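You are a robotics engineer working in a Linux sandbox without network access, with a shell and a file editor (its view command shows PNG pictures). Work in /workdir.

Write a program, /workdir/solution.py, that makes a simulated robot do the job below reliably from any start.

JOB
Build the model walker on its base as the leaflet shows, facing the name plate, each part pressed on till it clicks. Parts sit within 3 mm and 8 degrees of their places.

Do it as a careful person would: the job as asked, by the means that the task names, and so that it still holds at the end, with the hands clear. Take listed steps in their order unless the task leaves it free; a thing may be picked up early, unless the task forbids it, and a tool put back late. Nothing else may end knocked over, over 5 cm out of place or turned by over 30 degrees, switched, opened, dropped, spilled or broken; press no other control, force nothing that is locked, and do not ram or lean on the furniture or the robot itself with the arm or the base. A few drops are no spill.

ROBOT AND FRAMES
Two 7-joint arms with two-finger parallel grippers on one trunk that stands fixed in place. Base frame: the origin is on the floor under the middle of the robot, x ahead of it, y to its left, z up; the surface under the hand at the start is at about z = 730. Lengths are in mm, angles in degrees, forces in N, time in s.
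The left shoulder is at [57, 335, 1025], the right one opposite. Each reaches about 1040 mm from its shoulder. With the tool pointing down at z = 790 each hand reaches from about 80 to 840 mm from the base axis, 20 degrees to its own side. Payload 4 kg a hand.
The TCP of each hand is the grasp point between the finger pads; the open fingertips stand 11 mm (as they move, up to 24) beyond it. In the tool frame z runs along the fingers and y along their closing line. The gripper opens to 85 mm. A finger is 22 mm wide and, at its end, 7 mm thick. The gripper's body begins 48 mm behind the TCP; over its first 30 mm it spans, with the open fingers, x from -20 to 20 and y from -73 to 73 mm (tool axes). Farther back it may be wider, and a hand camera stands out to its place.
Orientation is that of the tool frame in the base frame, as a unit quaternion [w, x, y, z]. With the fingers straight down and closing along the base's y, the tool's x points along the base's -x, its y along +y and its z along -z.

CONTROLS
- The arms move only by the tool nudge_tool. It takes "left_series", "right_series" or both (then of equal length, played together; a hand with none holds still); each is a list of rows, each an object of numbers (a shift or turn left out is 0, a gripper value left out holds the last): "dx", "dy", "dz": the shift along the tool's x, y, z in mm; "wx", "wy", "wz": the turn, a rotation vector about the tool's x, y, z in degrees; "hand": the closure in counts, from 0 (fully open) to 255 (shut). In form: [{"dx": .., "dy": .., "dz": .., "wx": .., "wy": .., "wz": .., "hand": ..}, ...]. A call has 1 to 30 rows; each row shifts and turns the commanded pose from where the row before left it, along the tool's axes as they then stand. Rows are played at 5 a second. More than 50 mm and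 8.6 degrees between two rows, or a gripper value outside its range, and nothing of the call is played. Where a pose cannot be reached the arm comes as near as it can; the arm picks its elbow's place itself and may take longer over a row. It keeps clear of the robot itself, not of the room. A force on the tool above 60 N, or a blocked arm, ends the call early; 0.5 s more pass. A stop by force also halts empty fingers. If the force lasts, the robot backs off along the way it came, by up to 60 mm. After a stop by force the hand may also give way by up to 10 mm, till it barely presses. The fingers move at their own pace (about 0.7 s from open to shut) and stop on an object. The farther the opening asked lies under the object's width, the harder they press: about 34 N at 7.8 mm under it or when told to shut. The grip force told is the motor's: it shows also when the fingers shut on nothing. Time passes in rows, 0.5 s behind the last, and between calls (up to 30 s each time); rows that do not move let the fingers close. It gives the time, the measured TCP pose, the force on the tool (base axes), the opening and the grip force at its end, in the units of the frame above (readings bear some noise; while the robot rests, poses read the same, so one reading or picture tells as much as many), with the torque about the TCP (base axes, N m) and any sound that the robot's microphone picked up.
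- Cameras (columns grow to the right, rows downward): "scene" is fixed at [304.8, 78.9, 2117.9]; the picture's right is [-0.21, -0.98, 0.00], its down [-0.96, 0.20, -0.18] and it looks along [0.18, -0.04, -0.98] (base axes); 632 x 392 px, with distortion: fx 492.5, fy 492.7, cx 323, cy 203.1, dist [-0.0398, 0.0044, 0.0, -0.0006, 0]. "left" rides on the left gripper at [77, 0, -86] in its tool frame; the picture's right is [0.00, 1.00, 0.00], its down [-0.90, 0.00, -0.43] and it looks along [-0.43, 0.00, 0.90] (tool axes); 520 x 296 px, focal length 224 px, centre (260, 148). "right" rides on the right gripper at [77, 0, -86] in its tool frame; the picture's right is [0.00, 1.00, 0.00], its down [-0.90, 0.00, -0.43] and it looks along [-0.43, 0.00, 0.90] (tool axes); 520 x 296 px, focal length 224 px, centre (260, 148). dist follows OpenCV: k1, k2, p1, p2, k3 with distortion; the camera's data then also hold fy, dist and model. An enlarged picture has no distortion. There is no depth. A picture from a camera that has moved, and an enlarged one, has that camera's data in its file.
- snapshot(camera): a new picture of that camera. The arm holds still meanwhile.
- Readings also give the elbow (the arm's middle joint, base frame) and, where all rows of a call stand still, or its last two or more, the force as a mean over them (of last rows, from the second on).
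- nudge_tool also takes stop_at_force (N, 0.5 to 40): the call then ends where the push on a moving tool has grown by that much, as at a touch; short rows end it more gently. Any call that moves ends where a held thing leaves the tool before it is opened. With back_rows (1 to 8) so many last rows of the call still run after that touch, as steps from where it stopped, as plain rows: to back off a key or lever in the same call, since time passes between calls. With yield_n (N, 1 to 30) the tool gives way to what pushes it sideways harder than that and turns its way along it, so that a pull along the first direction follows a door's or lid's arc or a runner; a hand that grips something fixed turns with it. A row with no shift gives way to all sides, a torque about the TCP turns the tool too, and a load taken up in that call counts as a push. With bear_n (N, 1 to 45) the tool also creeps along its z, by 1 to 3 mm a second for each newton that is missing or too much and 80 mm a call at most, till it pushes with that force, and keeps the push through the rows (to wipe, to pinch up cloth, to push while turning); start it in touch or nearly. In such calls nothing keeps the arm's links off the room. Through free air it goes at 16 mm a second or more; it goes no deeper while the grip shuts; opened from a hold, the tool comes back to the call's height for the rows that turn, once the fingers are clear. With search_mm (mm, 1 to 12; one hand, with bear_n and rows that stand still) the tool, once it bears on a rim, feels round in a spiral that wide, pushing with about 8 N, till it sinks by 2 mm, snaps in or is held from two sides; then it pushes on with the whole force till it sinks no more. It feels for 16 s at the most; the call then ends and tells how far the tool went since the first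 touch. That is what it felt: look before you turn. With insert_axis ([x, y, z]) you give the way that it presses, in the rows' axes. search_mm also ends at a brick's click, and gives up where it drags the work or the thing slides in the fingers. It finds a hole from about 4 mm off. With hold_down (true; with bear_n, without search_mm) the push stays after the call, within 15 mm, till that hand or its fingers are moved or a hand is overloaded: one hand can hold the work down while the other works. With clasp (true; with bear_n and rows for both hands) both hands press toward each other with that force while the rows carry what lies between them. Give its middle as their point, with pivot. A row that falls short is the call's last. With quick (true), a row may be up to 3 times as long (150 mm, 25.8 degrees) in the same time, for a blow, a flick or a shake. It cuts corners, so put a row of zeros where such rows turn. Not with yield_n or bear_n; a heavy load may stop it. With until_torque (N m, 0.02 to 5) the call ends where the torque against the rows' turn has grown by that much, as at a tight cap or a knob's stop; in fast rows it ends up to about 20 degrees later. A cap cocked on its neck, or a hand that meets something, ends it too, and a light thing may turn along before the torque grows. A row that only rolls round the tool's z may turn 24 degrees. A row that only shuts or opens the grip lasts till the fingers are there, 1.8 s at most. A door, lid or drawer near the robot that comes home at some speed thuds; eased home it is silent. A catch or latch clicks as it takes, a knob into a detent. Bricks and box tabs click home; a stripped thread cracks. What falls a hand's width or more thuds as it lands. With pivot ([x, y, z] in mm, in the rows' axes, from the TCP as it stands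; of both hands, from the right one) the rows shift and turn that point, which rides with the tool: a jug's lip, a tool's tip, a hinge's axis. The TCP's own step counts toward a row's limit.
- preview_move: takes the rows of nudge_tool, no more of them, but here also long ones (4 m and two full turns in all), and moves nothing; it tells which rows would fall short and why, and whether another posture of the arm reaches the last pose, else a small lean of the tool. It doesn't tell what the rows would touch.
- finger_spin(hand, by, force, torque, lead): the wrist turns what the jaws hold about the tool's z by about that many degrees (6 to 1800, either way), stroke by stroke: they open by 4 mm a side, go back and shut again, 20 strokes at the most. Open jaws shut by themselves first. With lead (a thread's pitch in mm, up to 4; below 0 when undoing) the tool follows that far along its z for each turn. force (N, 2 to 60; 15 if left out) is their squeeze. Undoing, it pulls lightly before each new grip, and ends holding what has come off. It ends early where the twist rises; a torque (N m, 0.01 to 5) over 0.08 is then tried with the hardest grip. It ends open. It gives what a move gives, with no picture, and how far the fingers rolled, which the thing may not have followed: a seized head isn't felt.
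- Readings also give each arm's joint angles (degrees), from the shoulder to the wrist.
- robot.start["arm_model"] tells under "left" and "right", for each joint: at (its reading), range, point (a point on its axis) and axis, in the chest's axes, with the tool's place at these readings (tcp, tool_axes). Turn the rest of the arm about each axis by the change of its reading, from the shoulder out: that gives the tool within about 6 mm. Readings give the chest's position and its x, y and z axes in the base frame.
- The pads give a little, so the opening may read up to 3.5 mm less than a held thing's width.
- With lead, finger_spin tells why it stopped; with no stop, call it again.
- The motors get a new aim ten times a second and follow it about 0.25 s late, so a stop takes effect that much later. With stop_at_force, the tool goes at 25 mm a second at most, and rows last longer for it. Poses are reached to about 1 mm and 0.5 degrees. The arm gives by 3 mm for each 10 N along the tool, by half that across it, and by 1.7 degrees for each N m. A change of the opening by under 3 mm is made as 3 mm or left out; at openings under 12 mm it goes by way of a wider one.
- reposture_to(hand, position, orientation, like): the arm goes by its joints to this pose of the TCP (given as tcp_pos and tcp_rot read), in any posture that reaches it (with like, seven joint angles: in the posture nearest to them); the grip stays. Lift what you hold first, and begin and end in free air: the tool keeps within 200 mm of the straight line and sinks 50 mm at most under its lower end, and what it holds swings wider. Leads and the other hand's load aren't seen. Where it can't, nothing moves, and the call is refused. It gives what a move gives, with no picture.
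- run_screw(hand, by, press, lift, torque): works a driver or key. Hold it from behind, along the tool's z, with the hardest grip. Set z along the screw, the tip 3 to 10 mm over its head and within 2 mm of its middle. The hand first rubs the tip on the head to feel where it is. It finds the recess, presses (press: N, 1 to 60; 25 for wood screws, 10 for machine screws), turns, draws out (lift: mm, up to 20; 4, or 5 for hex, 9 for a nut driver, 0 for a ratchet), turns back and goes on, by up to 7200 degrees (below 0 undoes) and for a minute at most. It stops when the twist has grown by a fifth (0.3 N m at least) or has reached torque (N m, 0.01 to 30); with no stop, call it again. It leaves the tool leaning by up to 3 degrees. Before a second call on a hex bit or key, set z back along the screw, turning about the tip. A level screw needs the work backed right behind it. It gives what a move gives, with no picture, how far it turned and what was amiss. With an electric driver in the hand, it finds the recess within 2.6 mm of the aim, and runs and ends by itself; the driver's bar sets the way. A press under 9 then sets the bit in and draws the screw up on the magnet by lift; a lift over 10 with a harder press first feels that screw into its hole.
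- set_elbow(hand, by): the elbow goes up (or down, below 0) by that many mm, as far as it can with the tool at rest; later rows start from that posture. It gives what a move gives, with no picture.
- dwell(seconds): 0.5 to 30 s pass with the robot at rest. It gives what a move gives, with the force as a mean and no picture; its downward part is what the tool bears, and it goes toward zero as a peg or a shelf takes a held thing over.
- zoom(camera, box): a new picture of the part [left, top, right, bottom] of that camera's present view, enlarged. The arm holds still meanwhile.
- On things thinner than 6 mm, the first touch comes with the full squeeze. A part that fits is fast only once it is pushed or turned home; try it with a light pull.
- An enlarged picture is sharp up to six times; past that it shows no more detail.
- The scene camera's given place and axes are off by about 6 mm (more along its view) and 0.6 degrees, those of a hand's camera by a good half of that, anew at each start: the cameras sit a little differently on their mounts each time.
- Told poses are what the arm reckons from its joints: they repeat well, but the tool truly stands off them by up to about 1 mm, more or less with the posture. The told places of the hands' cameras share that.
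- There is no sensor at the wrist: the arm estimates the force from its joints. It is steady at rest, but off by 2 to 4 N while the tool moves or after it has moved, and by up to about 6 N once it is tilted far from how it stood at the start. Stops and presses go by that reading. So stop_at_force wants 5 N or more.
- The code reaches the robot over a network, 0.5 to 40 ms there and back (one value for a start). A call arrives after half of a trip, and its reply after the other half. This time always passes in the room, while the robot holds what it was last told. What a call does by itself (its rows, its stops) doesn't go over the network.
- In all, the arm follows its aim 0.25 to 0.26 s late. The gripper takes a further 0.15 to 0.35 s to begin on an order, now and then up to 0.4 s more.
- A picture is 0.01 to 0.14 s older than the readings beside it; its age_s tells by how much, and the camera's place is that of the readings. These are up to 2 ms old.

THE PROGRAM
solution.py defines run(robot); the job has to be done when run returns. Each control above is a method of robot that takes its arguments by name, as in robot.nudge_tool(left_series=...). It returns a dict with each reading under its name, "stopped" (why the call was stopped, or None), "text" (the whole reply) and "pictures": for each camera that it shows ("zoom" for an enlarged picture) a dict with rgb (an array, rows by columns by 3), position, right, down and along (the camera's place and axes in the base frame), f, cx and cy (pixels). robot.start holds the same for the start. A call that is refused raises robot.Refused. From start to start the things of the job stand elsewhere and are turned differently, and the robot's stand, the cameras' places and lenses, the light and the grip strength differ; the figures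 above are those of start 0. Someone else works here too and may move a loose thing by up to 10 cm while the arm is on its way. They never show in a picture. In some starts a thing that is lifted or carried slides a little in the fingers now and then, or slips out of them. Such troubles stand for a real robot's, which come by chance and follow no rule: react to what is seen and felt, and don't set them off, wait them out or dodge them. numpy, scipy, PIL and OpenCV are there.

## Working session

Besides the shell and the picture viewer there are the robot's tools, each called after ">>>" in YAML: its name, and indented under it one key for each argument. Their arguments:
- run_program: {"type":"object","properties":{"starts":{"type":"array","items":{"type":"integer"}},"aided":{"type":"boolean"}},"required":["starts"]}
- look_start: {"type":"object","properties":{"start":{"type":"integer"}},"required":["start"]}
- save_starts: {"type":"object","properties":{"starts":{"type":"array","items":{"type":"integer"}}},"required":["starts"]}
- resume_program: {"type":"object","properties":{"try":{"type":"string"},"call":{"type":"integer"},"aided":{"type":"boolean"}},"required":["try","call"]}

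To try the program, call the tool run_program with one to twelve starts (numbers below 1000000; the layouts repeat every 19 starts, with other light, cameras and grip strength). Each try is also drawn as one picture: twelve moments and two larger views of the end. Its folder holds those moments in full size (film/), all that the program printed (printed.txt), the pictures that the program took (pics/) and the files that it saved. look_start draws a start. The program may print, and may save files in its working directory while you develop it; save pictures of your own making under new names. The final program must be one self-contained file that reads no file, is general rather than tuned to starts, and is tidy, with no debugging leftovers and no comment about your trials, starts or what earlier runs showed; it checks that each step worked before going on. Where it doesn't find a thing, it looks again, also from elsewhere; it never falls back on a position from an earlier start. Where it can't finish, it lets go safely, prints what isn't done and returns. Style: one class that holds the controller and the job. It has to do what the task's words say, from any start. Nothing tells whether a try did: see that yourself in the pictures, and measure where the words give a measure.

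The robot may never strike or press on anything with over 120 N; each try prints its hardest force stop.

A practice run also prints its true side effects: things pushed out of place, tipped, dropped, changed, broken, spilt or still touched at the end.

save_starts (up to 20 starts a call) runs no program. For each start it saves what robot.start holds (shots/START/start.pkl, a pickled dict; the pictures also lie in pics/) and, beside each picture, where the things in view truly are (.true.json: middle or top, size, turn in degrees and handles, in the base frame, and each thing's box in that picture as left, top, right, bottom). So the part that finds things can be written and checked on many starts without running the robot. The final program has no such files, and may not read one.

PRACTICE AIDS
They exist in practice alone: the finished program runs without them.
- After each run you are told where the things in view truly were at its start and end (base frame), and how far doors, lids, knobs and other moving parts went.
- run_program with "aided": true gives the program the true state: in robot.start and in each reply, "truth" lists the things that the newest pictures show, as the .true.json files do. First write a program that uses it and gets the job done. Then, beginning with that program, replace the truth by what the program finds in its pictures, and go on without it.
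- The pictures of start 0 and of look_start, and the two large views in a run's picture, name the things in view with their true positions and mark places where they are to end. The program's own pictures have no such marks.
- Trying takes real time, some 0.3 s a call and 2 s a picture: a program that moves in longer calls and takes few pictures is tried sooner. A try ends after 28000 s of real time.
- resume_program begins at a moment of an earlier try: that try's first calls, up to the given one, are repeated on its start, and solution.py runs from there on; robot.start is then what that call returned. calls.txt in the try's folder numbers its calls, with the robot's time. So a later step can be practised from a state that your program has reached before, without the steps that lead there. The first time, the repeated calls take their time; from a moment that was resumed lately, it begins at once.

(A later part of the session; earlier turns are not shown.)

>>> run_program:
  starts: [4020,4021,4022,4023,4024,4025,4026,4027,4028,4029]

```text
start 4020: the program ran to its end; ended at 768 s after 675 calls; force stops 0; side effects: none; picture: runs/046_start4020/film.png
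truly, at the start (base frame, mm): model base middle [716.0, 32.0, 741.0], turned -79.0 degrees; bent model leg middle [719.0, -122.0, 740.0], turned -170.0 degrees; straight model leg middle [458.0, 127.0, 740.0], turned 55.0 degrees; model hip block middle [536.0, 5.0, 742.0], turned -145.0 degrees; model torso middle [536.0, -111.0, 755.0], turned 82.0 degrees; claw arm middle [652.0, -308.0, 745.0], turned -120.0 degrees; lamp arm middle [554.0, 125.0, 742.0], turned -165.0 degrees; model head middle [672.0, -230.0, 740.0], turned -5.0 degrees; blue patch lead middle [504.0, 236.0, 733.0]; yellow patch lead middle [504.0, 328.0, 733.0]; blue plug middle [596.0, 257.0, 736.0], turned -90.0 degrees; blue plug middle [596.0, 215.0, 736.0], turned -90.0 degrees; yellow plug middle [596.0, 307.0, 736.0], turned -90.0 degrees; yellow plug middle [596.0, 349.0, 736.0], turned -90.0 degrees; white patch lead middle [505.0, 421.0, 733.0]; white plug middle [596.0, 399.0, 736.0], turned -90.0 degrees
truly, at the end (base frame, mm): model base middle [719.0, 34.0, 741.0], turned -81.0 degrees; bent model leg middle [703.0, 53.0, 784.0], turned -81.0 degrees; straight model leg middle [732.0, 15.0, 784.0], turned -82.0 degrees; model hip block middle [718.0, 34.0, 827.0], turned -82.0 degrees; model torso middle [722.0, 35.0, 856.0], turned -81.0 degrees; claw arm middle [699.0, 73.0, 843.0], turned -80.0 degrees; lamp arm middle [714.0, -9.0, 843.0], turned -81.0 degrees; model head middle [719.0, 35.0, 883.0], turned -80.0 degrees; a piano key middle [509.0, -448.0, 738.0], turned -92.0 degrees; d piano key middle [509.0, -500.0, 738.0], turned -89.0 degrees; white patch lead middle [505.0, 421.0, 733.0]; black piano key middle [527.0, -396.0, 744.0], turned -93.0 degrees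; high c piano key middle [509.0, -552.0, 738.0], turned -87.0 degrees; f piano key middle [509.0, -604.0, 738.0], turned -92.0 degrees; yellow patch lead middle [504.0, 328.0, 733.0]; white plug middle [596.0, 441.0, 736.0], turned -90.0 degrees
 366.4 s  trouble: the move was stopped in row 8 (right hand): the held thing left the tool; the commanded pos
 367.8 s  trouble: the torso slipped out of the fingers
 368.9 s  looking for the torso
 501.1 s  trouble: the claw arm slipped out of the fingers
 502.2 s  looking for the claw arm
 767.9 s  the walker is built

start 4021: the program ran to its end; ended at 530 s after 492 calls; force stops 0; side effects: none; picture: runs/046_start4021/film.png
truly, at the start (base frame, mm): model base middle [732.0, 77.0, 741.0], turned 88.0 degrees; bent model leg middle [552.0, -180.0, 740.0], turned -176.0 degrees; straight model leg middle [577.0, 177.0, 740.0], turned -165.0 degrees; model hip block middle [534.0, -35.0, 742.0], turned 122.0 degrees; model torso middle [688.0, -96.0, 755.0], turned -43.0 degrees; claw arm middle [436.0, 167.0, 745.0], turned 1.0 degrees; lamp arm middle [610.0, 266.0, 742.0], turned 159.0 degrees; model head middle [519.0, 271.0, 740.0], turned 147.0 degrees; black piano key middle [527.0, -246.0, 744.0], turned -93.0 degrees; a piano key middle [509.0, -298.0, 738.0], turned -92.0 degrees; black piano key middle [687.0, -231.0, 744.0], turned -93.0 degrees; black piano key middle [677.0, -273.0, 744.0], turned -86.0 degrees; d piano key middle [509.0, -350.0, 738.0], turned -89.0 degrees; black piano key middle [687.0, -319.0, 744.0], turned -88.0 degrees; high c piano key middle [509.0, -402.0, 738.0], turned -87.0 degrees; blue patch lead middle [504.0, 386.0, 733.0]
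truly, at the end (base frame, mm): model base middle [733.0, 76.0, 741.0], turned 87.0 degrees; bent model leg middle [744.0, 55.0, 784.0], turned 88.0 degrees; straight model leg middle [724.0, 98.0, 784.0], turned 87.0 degrees; model hip block middle [734.0, 77.0, 826.0], turned 87.0 degrees; model torso middle [730.0, 77.0, 855.0], turned 87.0 degrees; claw arm middle [744.0, 34.0, 843.0], turned 86.0 degrees; lamp arm middle [747.0, 118.0, 843.0], turned 88.0 degrees; model head middle [733.0, 77.0, 882.0], turned 88.0 degrees; f piano key middle [509.0, -454.0, 738.0], turned -92.0 degrees; low c piano key middle [509.0, -506.0, 738.0], turned -87.0 degrees; yellow patch lead middle [504.0, 478.0, 733.0]; high c piano key middle [509.0, -402.0, 738.0], turned -87.0 degrees; blue patch lead middle [504.0, 386.0, 733.0]; white patch lead middle [505.0, 571.0, 733.0]; d piano key middle [509.0, -350.0, 738.0], turned -89.0 degrees; yellow plug middle [596.0, 457.0, 736.0], turned -90.0 degrees
 530.1 s  the walker is built

start 4022: the program ran to its end; ended at 592 s after 528 calls; force stops 0; side effects: none; picture: runs/046_start4022/film.png
truly, at the start (base frame, mm): model base middle [576.0, 201.0, 741.0], turned 100.0 degrees; bent model leg middle [570.0, -91.0, 740.0], turned 139.0 degrees; straight model leg middle [766.0, 161.0, 740.0], turned 52.0 degrees; model hip block middle [833.0, 45.0, 742.0], turned 125.0 degrees; model torso middle [772.0, -182.0, 755.0], turned 152.0 degrees; claw arm middle [418.0, 176.0, 745.0], turned -158.0 degrees; lamp arm middle [610.0, 29.0, 742.0], turned -14.0 degrees; model head middle [531.0, 27.0, 740.0], turned -42.0 degrees; blue plug middle [596.0, 315.0, 736.0], turned -90.0 degrees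; blue plug middle [596.0, 357.0, 736.0], turned -90.0 degrees; blue patch lead middle [504.0, 336.0, 733.0]; yellow plug middle [596.0, 407.0, 736.0], turned -90.0 degrees; yellow patch lead middle [504.0, 428.0, 733.0]; yellow plug middle [596.0, 449.0, 736.0], turned -90.0 degrees; black piano key middle [527.0, -296.0, 744.0], turned -93.0 degrees; white plug middle [596.0, 499.0, 736.0], turned -90.0 degrees
truly, at the end (base frame, mm): model base middle [576.0, 202.0, 741.0], turned 100.0 degrees; bent model leg middle [593.0, 183.0, 784.0], turned 100.0 degrees; straight model leg middle [563.0, 221.0, 784.0], turned 99.0 degrees; model hip block middle [578.0, 202.0, 827.0], turned 100.0 degrees; model torso middle [574.0, 201.0, 856.0], turned 100.0 degrees; claw arm middle [598.0, 163.0, 843.0], turned 100.0 degrees; lamp arm middle [581.0, 244.0, 843.0], turned 101.0 degrees; model head middle [577.0, 201.0, 883.0], turned 100.0 degrees; f piano key middle [509.0, -504.0, 738.0], turned -92.0 degrees; high c piano key middle [509.0, -452.0, 738.0], turned -87.0 degrees; d piano key middle [509.0, -400.0, 738.0], turned -89.0 degrees; yellow patch lead middle [504.0, 428.0, 733.0]; white patch lead middle [505.0, 521.0, 733.0]; low c piano key middle [509.0, -556.0, 738.0], turned -87.0 degrees; a piano key middle [509.0, -348.0, 738.0], turned -92.0 degrees; blue patch lead middle [504.0, 336.0, 733.0]
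 333.6 s  trouble: the move was stopped in row 7 (right hand): the held thing left the tool; the commanded pos
 335.5 s  trouble: the torso slipped out of the fingers
 336.6 s  looking for the torso
 591.9 s  the walker is built

start 4023: the program ran to its end; ended at 642 s after 559 calls; force stops 0; side effects: none; picture: runs/046_start4023/film.png
truly, at the start (base frame, mm): model base middle [727.0, -17.0, 741.0], turned 45.0 degrees; bent model leg middle [545.0, 272.0, 740.0], turned -105.0 degrees; straight model leg middle [738.0, 191.0, 740.0], turned -103.0 degrees; model hip block middle [452.0, 16.0, 742.0], turned -92.0 degrees; model torso middle [626.0, 128.0, 755.0], turned -153.0 degrees; claw arm middle [553.0, -18.0, 745.0], turned 21.0 degrees; lamp arm middle [463.0, 264.0, 742.0], turned -70.0 degrees; model head middle [637.0, 230.0, 740.0], turned -121.0 degrees; blue plug middle [596.0, 365.0, 736.0], turned -90.0 degrees; blue patch lead middle [504.0, 386.0, 733.0]; blue plug middle [596.0, 407.0, 736.0], turned -90.0 degrees; yellow plug middle [596.0, 457.0, 736.0], turned -90.0 degrees; yellow patch lead middle [504.0, 478.0, 733.0]; yellow plug middle [596.0, 499.0, 736.0], turned -90.0 degrees; black piano key middle [528.0, -246.0, 744.0], turned -93.0 degrees; white plug middle [596.0, 549.0, 736.0], turned -90.0 degrees
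truly, at the end (base frame, mm): model base middle [728.0, -18.0, 741.0], turned 45.0 degrees; bent model leg middle [722.0, -42.0, 784.0], turned 45.0 degrees; straight model leg middle [736.0, 4.0, 784.0], turned 45.0 degrees; model hip block middle [729.0, -19.0, 826.0], turned 46.0 degrees; model torso middle [726.0, -16.0, 855.0], turned 47.0 degrees; claw arm middle [710.0, -58.0, 843.0], turned 47.0 degrees; lamp arm middle [765.0, 4.0, 843.0], turned 44.0 degrees; model head middle [728.0, -18.0, 883.0], turned 45.0 degrees; f piano key middle [509.0, -454.0, 738.0], turned -92.0 degrees; low c piano key middle [509.0, -506.0, 738.0], turned -87.0 degrees; yellow patch lead middle [504.0, 478.0, 733.0]; high c piano key middle [509.0, -402.0, 738.0], turned -87.0 degrees; blue patch lead middle [504.0, 386.0, 733.0]; white patch lead middle [504.0, 571.0, 733.0]; d piano key middle [509.0, -350.0, 738.0], turned -89.0 degrees; yellow plug middle [596.0, 457.0, 736.0], turned -90.0 degrees
 642.2 s  the walker is built

start 4024: the program ran to its end; ended at 560 s after 502 calls; force stops 0; side effects: none; picture: runs/046_start4024/film.png
truly, at the start (base frame, mm): model base middle [725.0, 62.0, 741.0], turned -41.0 degrees; bent model leg middle [574.0, 39.0, 740.0], turned 145.0 degrees; straight model leg middle [530.0, 177.0, 740.0], turned -154.0 degrees; model hip block middle [461.0, 298.0, 742.0], turned 64.0 degrees; model torso middle [683.0, -161.0, 755.0], turned -124.0 degrees; claw arm middle [774.0, -120.0, 745.0], turned -115.0 degrees; lamp arm middle [425.0, 138.0, 742.0], turned 173.0 degrees; model head middle [678.0, 201.0, 740.0], turned -96.0 degrees; black piano key middle [528.0, -246.0, 744.0], turned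 -93.0 degrees; blue patch lead middle [504.0, 386.0, 733.0]; blue plug middle [596.0, 365.0, 736.0], turned -90.0 degrees; a piano key middle [509.0, -298.0, 738.0], turned -92.0 degrees; blue plug middle [596.0, 407.0, 736.0], turned -90.0 degrees; d piano key middle [509.0, -350.0, 738.0], turned -89.0 degrees; yellow plug middle [596.0, 457.0, 736.0], turned -90.0 degrees; yellow patch lead middle [504.0, 478.0, 733.0]
truly, at the end (base frame, mm): model base middle [725.0, 61.0, 741.0], turned -42.0 degrees; bent model leg middle [701.0, 66.0, 784.0], turned -41.0 degrees; straight model leg middle [748.0, 55.0, 784.0], turned -42.0 degrees; model hip block middle [724.0, 60.0, 827.0], turned -43.0 degrees; model torso middle [727.0, 64.0, 856.0], turned -42.0 degrees; claw arm middle [684.0, 79.0, 843.0], turned -43.0 degrees; lamp arm middle [748.0, 25.0, 843.0], turned -42.0 degrees; model head middle [724.0, 61.0, 883.0], turned -43.0 degrees; f piano key middle [509.0, -454.0, 738.0], turned -92.0 degrees; low c piano key middle [509.0, -506.0, 738.0], turned -87.0 degrees; yellow patch lead middle [504.0, 478.0, 733.0]; high c piano key middle [509.0, -402.0, 738.0], turned -87.0 degrees; blue patch lead middle [504.0, 386.0, 733.0]; white patch lead middle [504.0, 571.0, 733.0]; d piano key middle [509.0, -350.0, 738.0], turned -89.0 degrees; yellow plug middle [596.0, 457.0, 736.0], turned -90.0 degrees
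 124.0 s  trouble: the arm cannot change its posture: it found no way there; nothing moved
 560.5 s  the walker is built

start 4025: the program ran to its end; ended at 598 s after 542 calls; force stops 0; side effects: none; picture: runs/046_start4025/film.png
truly, at the start (base frame, mm): model base middle [599.0, -14.0, 741.0], turned -170.0 degrees; bent model leg middle [472.0, -76.0, 740.0], turned 48.0 degrees; straight model leg middle [613.0, 211.0, 740.0], turned -89.0 degrees; model hip block middle [606.0, -216.0, 742.0], turned 68.0 degrees; model torso middle [453.0, -189.0, 755.0], turned -87.0 degrees; claw arm middle [759.0, 51.0, 745.0], turned -30.0 degrees; lamp arm middle [751.0, -99.0, 742.0], turned 151.0 degrees; model head middle [403.0, 43.0, 740.0], turned -121.0 degrees; black piano key middle [638.0, -331.0, 744.0], turned -93.0 degrees; black piano key middle [478.0, -346.0, 744.0], turned -93.0 degrees; blue plug middle [546.0, 265.0, 736.0], turned -90.0 degrees; black piano key middle [628.0, -373.0, 744.0], turned -86.0 degrees; blue patch lead middle [454.0, 286.0, 733.0]; blue plug middle [546.0, 307.0, 736.0], turned -90.0 degrees; black piano key middle [638.0, -419.0, 744.0], turned -88.0 degrees; a piano key middle [459.0, -398.0, 738.0], turned -92.0 degrees
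truly, at the end (base frame, mm): model base middle [599.0, -15.0, 741.0], turned -170.0 degrees; bent model leg middle [617.0, 2.0, 784.0], turned -170.0 degrees; straight model leg middle [580.0, -28.0, 783.0], turned -170.0 degrees; model hip block middle [599.0, -13.0, 827.0], turned -170.0 degrees; model torso middle [599.0, -18.0, 855.0], turned -170.0 degrees; claw arm middle [637.0, 7.0, 843.0], turned -170.0 degrees; lamp arm middle [556.0, -11.0, 843.0], turned -170.0 degrees; model head middle [599.0, -14.0, 882.0], turned -170.0 degrees; d piano key middle [459.0, -450.0, 738.0], turned -89.0 degrees; high c piano key middle [459.0, -502.0, 738.0], turned -87.0 degrees; white patch lead middle [454.0, 471.0, 733.0]; a piano key middle [459.0, -398.0, 738.0], turned -92.0 degrees; f piano key middle [459.0, -554.0, 738.0], turned -92.0 degrees; yellow patch lead middle [454.0, 378.0, 733.0]; white plug middle [546.0, 491.0, 736.0], turned -90.0 degrees; white plug middle [546.0, 449.0, 736.0], turned -90.0 degrees
 368.8 s  trouble: the claw arm slipped out of the fingers
 369.9 s  looking for the claw arm
 597.6 s  the walker is built

start 4026: the program ran to its end; ended at 875 s after 664 calls; force stops 0; side effects: none; picture: runs/046_start4026/film.png
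truly, at the start (base frame, mm): model base middle [662.0, -65.0, 741.0], turned -82.0 degrees; bent model leg middle [663.0, 162.0, 740.0], turned -5.0 degrees; straight model leg middle [651.0, 69.0, 740.0], turned 112.0 degrees; model hip block middle [795.0, 1.0, 742.0], turned 39.0 degrees; model torso middle [677.0, -214.0, 755.0], turned -81.0 degrees; claw arm middle [485.0, -21.0, 745.0], turned 90.0 degrees; lamp arm middle [477.0, 168.0, 742.0], turned -23.0 degrees; model head middle [763.0, 93.0, 740.0], turned 54.0 degrees; black piano key middle [527.0, -346.0, 744.0], turned -93.0 degrees; a piano key middle [509.0, -398.0, 738.0], turned -92.0 degrees; d piano key middle [509.0, -450.0, 738.0], turned -89.0 degrees; black piano key middle [687.0, -331.0, 744.0], turned -93.0 degrees; black piano key middle [677.0, -373.0, 744.0], turned -86.0 degrees; high c piano key middle [509.0, -502.0, 738.0], turned -87.0 degrees; black piano key middle [687.0, -419.0, 744.0], turned -88.0 degrees; blue patch lead middle [504.0, 286.0, 733.0]
truly, at the end (base frame, mm): model base middle [664.0, -65.0, 741.0], turned -83.0 degrees; bent model leg middle [648.0, -45.0, 784.0], turned -82.0 degrees; straight model leg middle [677.0, -84.0, 784.0], turned -83.0 degrees; model hip block middle [662.0, -64.0, 827.0], turned -83.0 degrees; model torso middle [666.0, -64.0, 856.0], turned -82.0 degrees; claw arm middle [643.0, -25.0, 843.0], turned -80.0 degrees; lamp arm middle [658.0, -107.0, 843.0], turned -83.0 degrees; model head middle [663.0, -64.0, 883.0], turned -83.0 degrees; d piano key middle [509.0, -450.0, 738.0], turned -89.0 degrees; high c piano key middle [509.0, -502.0, 738.0], turned -87.0 degrees; white patch lead middle [505.0, 471.0, 733.0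]; a piano key middle [509.0, -398.0, 738.0], turned -92.0 degrees; f piano key middle [509.0, -554.0, 738.0], turned -92.0 degrees; yellow patch lead middle [504.0, 378.0, 733.0]; black piano key middle [527.0, -346.0, 744.0], turned -93.0 degrees; low c piano key middle [509.0, -606.0, 738.0], turned -87.0 degrees
 186.5 s  trouble: the bent leg slipped out of the fingers
 187.5 s  looking for the bent leg
 191.2 s  trouble: the move was stopped in row 16 (right hand): the held thing left the tool; the commanded po
 192.3 s  looking for the bent leg
 260.5 s  trouble: the hand finds no way to its pose
 336.3 s  looking for the bent leg
 365.2 s  trouble: the bent leg slipped out of the fingers
 366.3 s  looking for the bent leg
 403.5 s  trouble: the bent leg slipped out of the fingers
 404.5 s  looking for the bent leg
 430.3 s  trouble: the bent leg slipped out of the fingers
 430.8 s  trouble: the move was stopped in row 1 (left hand): the held thing left the tool; the commanded pose
 432.0 s  looking for the bent leg
 874.6 s  the walker is built

start 4027: the program ran to its end; ended at 383 s after 308 calls; force stops 0; side effects: none; picture: runs/046_start4027/film.png
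truly, at the start (base frame, mm): model base middle [684.0, 6.0, 741.0], turned 17.0 degrees; bent model leg middle [638.0, -190.0, 740.0], turned -92.0 degrees; straight model leg middle [552.0, -72.0, 740.0], turned 125.0 degrees; model hip block middle [536.0, -246.0, 742.0], turned -132.0 degrees; model torso middle [726.0, -225.0, 755.0], turned 125.0 degrees; claw arm middle [816.0, -101.0, 745.0], turned 6.0 degrees; lamp arm middle [478.0, 70.0, 742.0], turned -74.0 degrees; model head middle [573.0, 99.0, 740.0], turned 110.0 degrees; black piano key middle [528.0, -346.0, 744.0], turned -93.0 degrees; a piano key middle [509.0, -398.0, 738.0], turned -92.0 degrees; d piano key middle [509.0, -450.0, 738.0], turned -89.0 degrees; black piano key middle [688.0, -331.0, 744.0], turned -93.0 degrees; black piano key middle [678.0, -373.0, 744.0], turned -86.0 degrees; blue patch lead middle [504.0, 286.0, 733.0]; blue plug middle [596.0, 265.0, 736.0], turned -90.0 degrees; high c piano key middle [509.0, -502.0, 738.0], turned -87.0 degrees
truly, at the end (base frame, mm): model base middle [684.0, 6.0, 741.0], turned 17.0 degrees; bent model leg middle [668.0, -12.0, 784.0], turned 17.0 degrees; straight model leg middle [701.0, 22.0, 783.0], turned 17.0 degrees; model hip block middle [623.0, 99.0, 744.0], turned 38.0 degrees; model torso middle [726.0, -225.0, 755.0], turned 125.0 degrees; claw arm middle [816.0, -101.0, 745.0], turned 6.0 degrees; lamp arm middle [478.0, 70.0, 742.0], turned -74.0 degrees; model head middle [573.0, 99.0, 740.0], turned 110.0 degrees; d piano key middle [509.0, -450.0, 738.0], turned -89.0 degrees; high c piano key middle [509.0, -502.0, 738.0], turned -87.0 degrees; white patch lead middle [504.0, 471.0, 733.0]; a piano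 key middle [509.0, -398.0, 738.0], turned -92.0 degrees; f piano key middle [509.0, -554.0, 738.0], turned -92.0 degrees; yellow patch lead middle [504.0, 378.0, 733.0]; black piano key middle [528.0, -346.0, 744.0], turned -93.0 degrees; low c piano key middle [509.0, -606.0, 738.0], turned -87.0 degrees
 272.1 s  heard 'thud'
 272.1 s  trouble: the hip slipped out of the fingers
 273.2 s  looking for the hip
 383.0 s  not done: the hip is not on, the torso is not on, the claw arm is not on, the lamp arm is not on, th

start 4028: the program ran to its end; ended at 531 s after 484 calls; force stops 0; side effects: none; picture: runs/046_start4028/film.png
truly, at the start (base frame, mm): model base middle [583.0, 145.0, 741.0], turned 100.0 degrees; bent model leg middle [713.0, 110.0, 740.0], turned -125.0 degrees; straight model leg middle [730.0, -121.0, 740.0], turned -177.0 degrees; model hip block middle [814.0, -10.0, 742.0], turned -47.0 degrees; model torso middle [592.0, 3.0, 755.0], turned -148.0 degrees; claw arm middle [560.0, -95.0, 745.0], turned 132.0 degrees; lamp arm middle [438.0, 152.0, 742.0], turned 147.0 degrees; model head middle [681.0, -15.0, 740.0], turned 159.0 degrees; black piano key middle [527.0, -296.0, 744.0], turned -93.0 degrees; blue patch lead middle [504.0, 336.0, 733.0]; a piano key middle [509.0, -348.0, 738.0], turned -92.0 degrees; yellow patch lead middle [504.0, 428.0, 733.0]; blue plug middle [596.0, 315.0, 736.0], turned -90.0 degrees; black piano key middle [687.0, -281.0, 744.0], turned -93.0 degrees; blue plug middle [596.0, 357.0, 736.0], turned -90.0 degrees; black piano key middle [677.0, -323.0, 744.0], turned -86.0 degrees
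truly, at the end (base frame, mm): model base middle [583.0, 145.0, 741.0], turned 100.0 degrees; bent model leg middle [600.0, 127.0, 784.0], turned 99.0 degrees; straight model leg middle [570.0, 164.0, 784.0], turned 99.0 degrees; model hip block middle [585.0, 146.0, 827.0], turned 99.0 degrees; model torso middle [581.0, 146.0, 856.0], turned 100.0 degrees; claw arm middle [604.0, 107.0, 843.0], turned 98.0 degrees; lamp arm middle [588.0, 189.0, 843.0], turned 101.0 degrees; model head middle [584.0, 146.0, 883.0], turned 101.0 degrees; f piano key middle [509.0, -504.0, 738.0], turned -92.0 degrees; high c piano key middle [509.0, -452.0, 738.0], turned -87.0 degrees; d piano key middle [509.0, -400.0, 738.0], turned -89.0 degrees; yellow patch lead middle [504.0, 428.0, 733.0]; white patch lead middle [505.0, 521.0, 733.0]; low c piano key middle [509.0, -556.0, 738.0], turned -87.0 degrees; a piano key middle [509.0, -348.0, 738.0], turned -92.0 degrees; blue patch lead middle [504.0, 336.0, 733.0]
 531.2 s  the walker is built

start 4029: the program ran to its end; ended at 753 s after 640 calls; force stops 0; side effects: none; picture: runs/046_start4029/film.png
truly, at the start (base frame, mm): model base middle [625.0, -17.0, 741.0], turned 69.0 degrees; bent model leg middle [748.0, 64.0, 740.0], turned 92.0 degrees; straight model leg middle [430.0, -87.0, 740.0], turned -144.0 degrees; model hip block middle [702.0, 162.0, 742.0], turned 150.0 degrees; model torso middle [579.0, -224.0, 755.0], turned 16.0 degrees; claw arm middle [474.0, -220.0, 745.0], turned 110.0 degrees; lamp arm middle [522.0, 182.0, 742.0], turned 103.0 degrees; model head middle [597.0, 174.0, 740.0], turned -168.0 degrees; blue patch lead middle [454.0, 286.0, 733.0];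 blue plug middle [546.0, 265.0, 736.0], turned -90.0 degrees; black piano key middle [478.0, -346.0, 744.0], turned -93.0 degrees; blue plug middle [546.0, 307.0, 736.0], turned -90.0 degrees; a piano key middle [459.0, -398.0, 738.0], turned -92.0 degrees; yellow plug middle [546.0, 357.0, 736.0], turned -90.0 degrees; yellow patch lead middle [454.0, 378.0, 733.0]; black piano key middle [638.0, -331.0, 744.0], turned -93.0 degrees
truly, at the end (base frame, mm): model base middle [625.0, -15.0, 741.0], turned 69.0 degrees; bent model leg middle [629.0, -39.0, 784.0], turned 68.0 degrees; straight model leg middle [623.0, 8.0, 783.0], turned 69.0 degrees; model hip block middle [626.0, -15.0, 827.0], turned 68.0 degrees; model torso middle [622.0, -14.0, 856.0], turned 68.0 degrees; claw arm middle [622.0, -59.0, 843.0], turned 66.0 degrees; lamp arm middle [651.0, 20.0, 843.0], turned 69.0 degrees; model head middle [625.0, -15.0, 883.0], turned 69.0 degrees; d piano key middle [459.0, -450.0, 738.0], turned -89.0 degrees; high c piano key middle [459.0, -502.0, 738.0], turned -87.0 degrees; white patch lead middle [454.0, 471.0, 733.0]; a piano key middle [459.0, -398.0, 738.0], turned -92.0 degrees; f piano key middle [459.0, -554.0, 738.0], turned -92.0 degrees; yellow patch lead middle [454.0, 378.0, 733.0]; black piano key middle [478.0, -346.0, 744.0], turned -93.0 degrees; white plug middle [546.0, 491.0, 736.0], turned -90.0 degrees
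 250.1 s  trouble: the straight leg slipped out of the fingers
 251.3 s  looking for the straight leg
 306.6 s  trouble: the straight leg slipped out of the fingers
 307.7 s  looking for the straight leg
 334.8 s  trouble: the straight leg slipped out of the fingers
 335.9 s  looking for the straight leg
 370.8 s  trouble: the straight leg slipped out of the fingers
 371.2 s  trouble: the move was stopped in row 1 (left hand): the held thing left the tool; the commanded pose
 372.3 s  looking for the straight leg
 753.3 s  the walker is built
```

```bash
cd /workdir; ls runs | tail -12; cat runs/046_start4027/say.txt | tail -60
```

```text
045_start4008
045_start4019
046_start4020
046_start4021
046_start4022
046_start4023
046_start4024
046_start4025
046_start4026
046_start4027
046_start4028
046_start4029
 205.5 s    sight 1.44 moved [1.8 0.6]
 207.8 s    sight 1.42 moved [0.3 0.1]
 211.8 s    gap 18.0 of 18, force 37.5 off [ 0.2 -0.   0.  -0.  -0.2  0.1]
 215.9 s    walker 1.37 changed [ 0.1  0.6 -0.  -0.  -0.   0.2]
 217.1 s    held 1.33 1.36 fast changed [-0.4  0.1 -0.3 -0.  -0.  -0. ]
 221.6 s    held 1.36 1.37 fast changed [ 0.1 -0.2  0.  -0.  -0.   0. ]
 233.2 s    push 8.6/1 7.4/3 6.5/4 6.2/6 5.6/9 4.9/9 4.4/11 3.4/13 1.1/9 -0.6/12 click
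 234.2 s    aside [0. 0.] air [ 0.6 -0.6 10.9] landed [ 1.  -0.9 -0.7]
 234.2 s  the straight leg is pressed home
 235.3 s    footing 0.80 plate 61 changed [-0.2 -0.7 -0.6]
 235.3 s      straight leg 0.73 [ 0.3  0.   0.1  0.  -0.2  0.8] misfit 0.3
 238.8 s    footing 0.82 plate 56 changed [0.  0.2 0.2]
 238.8 s      straight leg 0.78 [ 0.4 -0.1  0.1  0.1 -0.3  1.1] misfit 0.5
 238.8 s      bent leg 0.69 [ 0.1 -0.6 -0.  -0.6 -0.5  1.5] misfit 1.0
 245.9 s    footing 0.79 plate 72 changed [-0.2  0.1  0.2]
 245.9 s      straight leg 0.78 [-0.2 -0.  -0.3 -0.1  0.6  1.3] misfit 0.8
 245.9 s      bent leg 0.79 [ 0.  -0.4  0.4 -0.8  0.2  0.2] misfit 0.8
 245.9 s  hip: right 15>15 w27.6
 260.6 s    sight 1.50 moved [3.5 2. ]
 262.8 s    sight 1.51 moved [0.3 0.1]
 266.9 s    gap 27.6 of 27.6, force 37.5 off [-0.6  0.2  0.2  0.2 -0.1 -0.2]
 272.1 s  heard 'thud'
 272.1 s  trouble: the hip slipped out of the fingers
 273.2 s  looking for the hip
 279.1 s    from the hand: 1.28
 279.1 s    the hip is at [626.  97. 743.] up [-0.   -1.    0.02]
 279.1 s  hip: left 14>15 w62.2, right 45>45 w62.2
 299.0 s    sight 1.42 moved [0.8 0.9]
 301.3 s    sight 1.42 moved [  1.1 180. ]
 301.3 s  hip: left 15>15 w62.2, right 45>45 w62.2
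 306.6 s    sight 1.44 moved [  1.2 179.9]
 306.6 s  hip: left 15>15 w62.2, right 45>45 w62.2
 311.7 s    sight 1.44 moved [0.1 0.5]
 313.9 s    sight 1.42 moved [  1.  179.9]
 313.9 s  hip: left 15>15 w62.2, right 45>45 w62.2
 318.9 s    sight 1.44 moved [  0.8 179.9]
 318.9 s  hip: left 15>15 w62.2, right 45>45 w62.2
 324.2 s    sight 1.43 moved [0.2 0.4]
 326.4 s    sight 1.41 moved [  1. 180.]
 326.4 s  hip: left 15>15 w62.2, right 45>45 w62.2
 331.1 s    sight 1.44 moved [  0.9 180. ]
 331.1 s  hip: left 15>15 w62.2, right 45>45 w62.2
 336.7 s    sight 1.44 moved [0.1 0.5]
 339.0 s    sight 1.41 moved [  0.7 179.9]
 339.0 s  hip: left 15>15 w62.2, right 45>45 w62.2
 344.5 s    sight 1.43 moved [  0.8 179.9]
 344.5 s  hip: left 15>15 w62.2, right 45>45 w62.2
 349.8 s    sight 1.44 moved [0.  0.4]
 352.1 s    sight 1.43 moved [  0.8 179.9]
 352.1 s  hip: left 15>15 w62.2, right 45>45 w62.2
 357.1 s    sight 1.43 moved [  0.8 179.9]
 357.1 s  hip: left 15>15 w62.2, right 45>45 w62.2
 362.4 s    sight 1.44 moved [0.1 0.5]
 364.6 s    sight 1.41 moved [  0.8 179.9]
 364.6 s  hip: left 15>15 w62.2, right 45>45 w62.2
 370.0 s    sight 1.41 moved [  0.8 179.9]
 370.0 s  hip: left 15>15 w62.2, right 45>45 w62.2
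 375.2 s    sight 1.42 moved [0.2 0.5]
 377.5 s    sight 1.41 moved [  0.7 180. ]
 383.0 s  not done: the hip is not on, the torso is not on, the claw arm is not on, the lamp arm is not on, the head is not on
```

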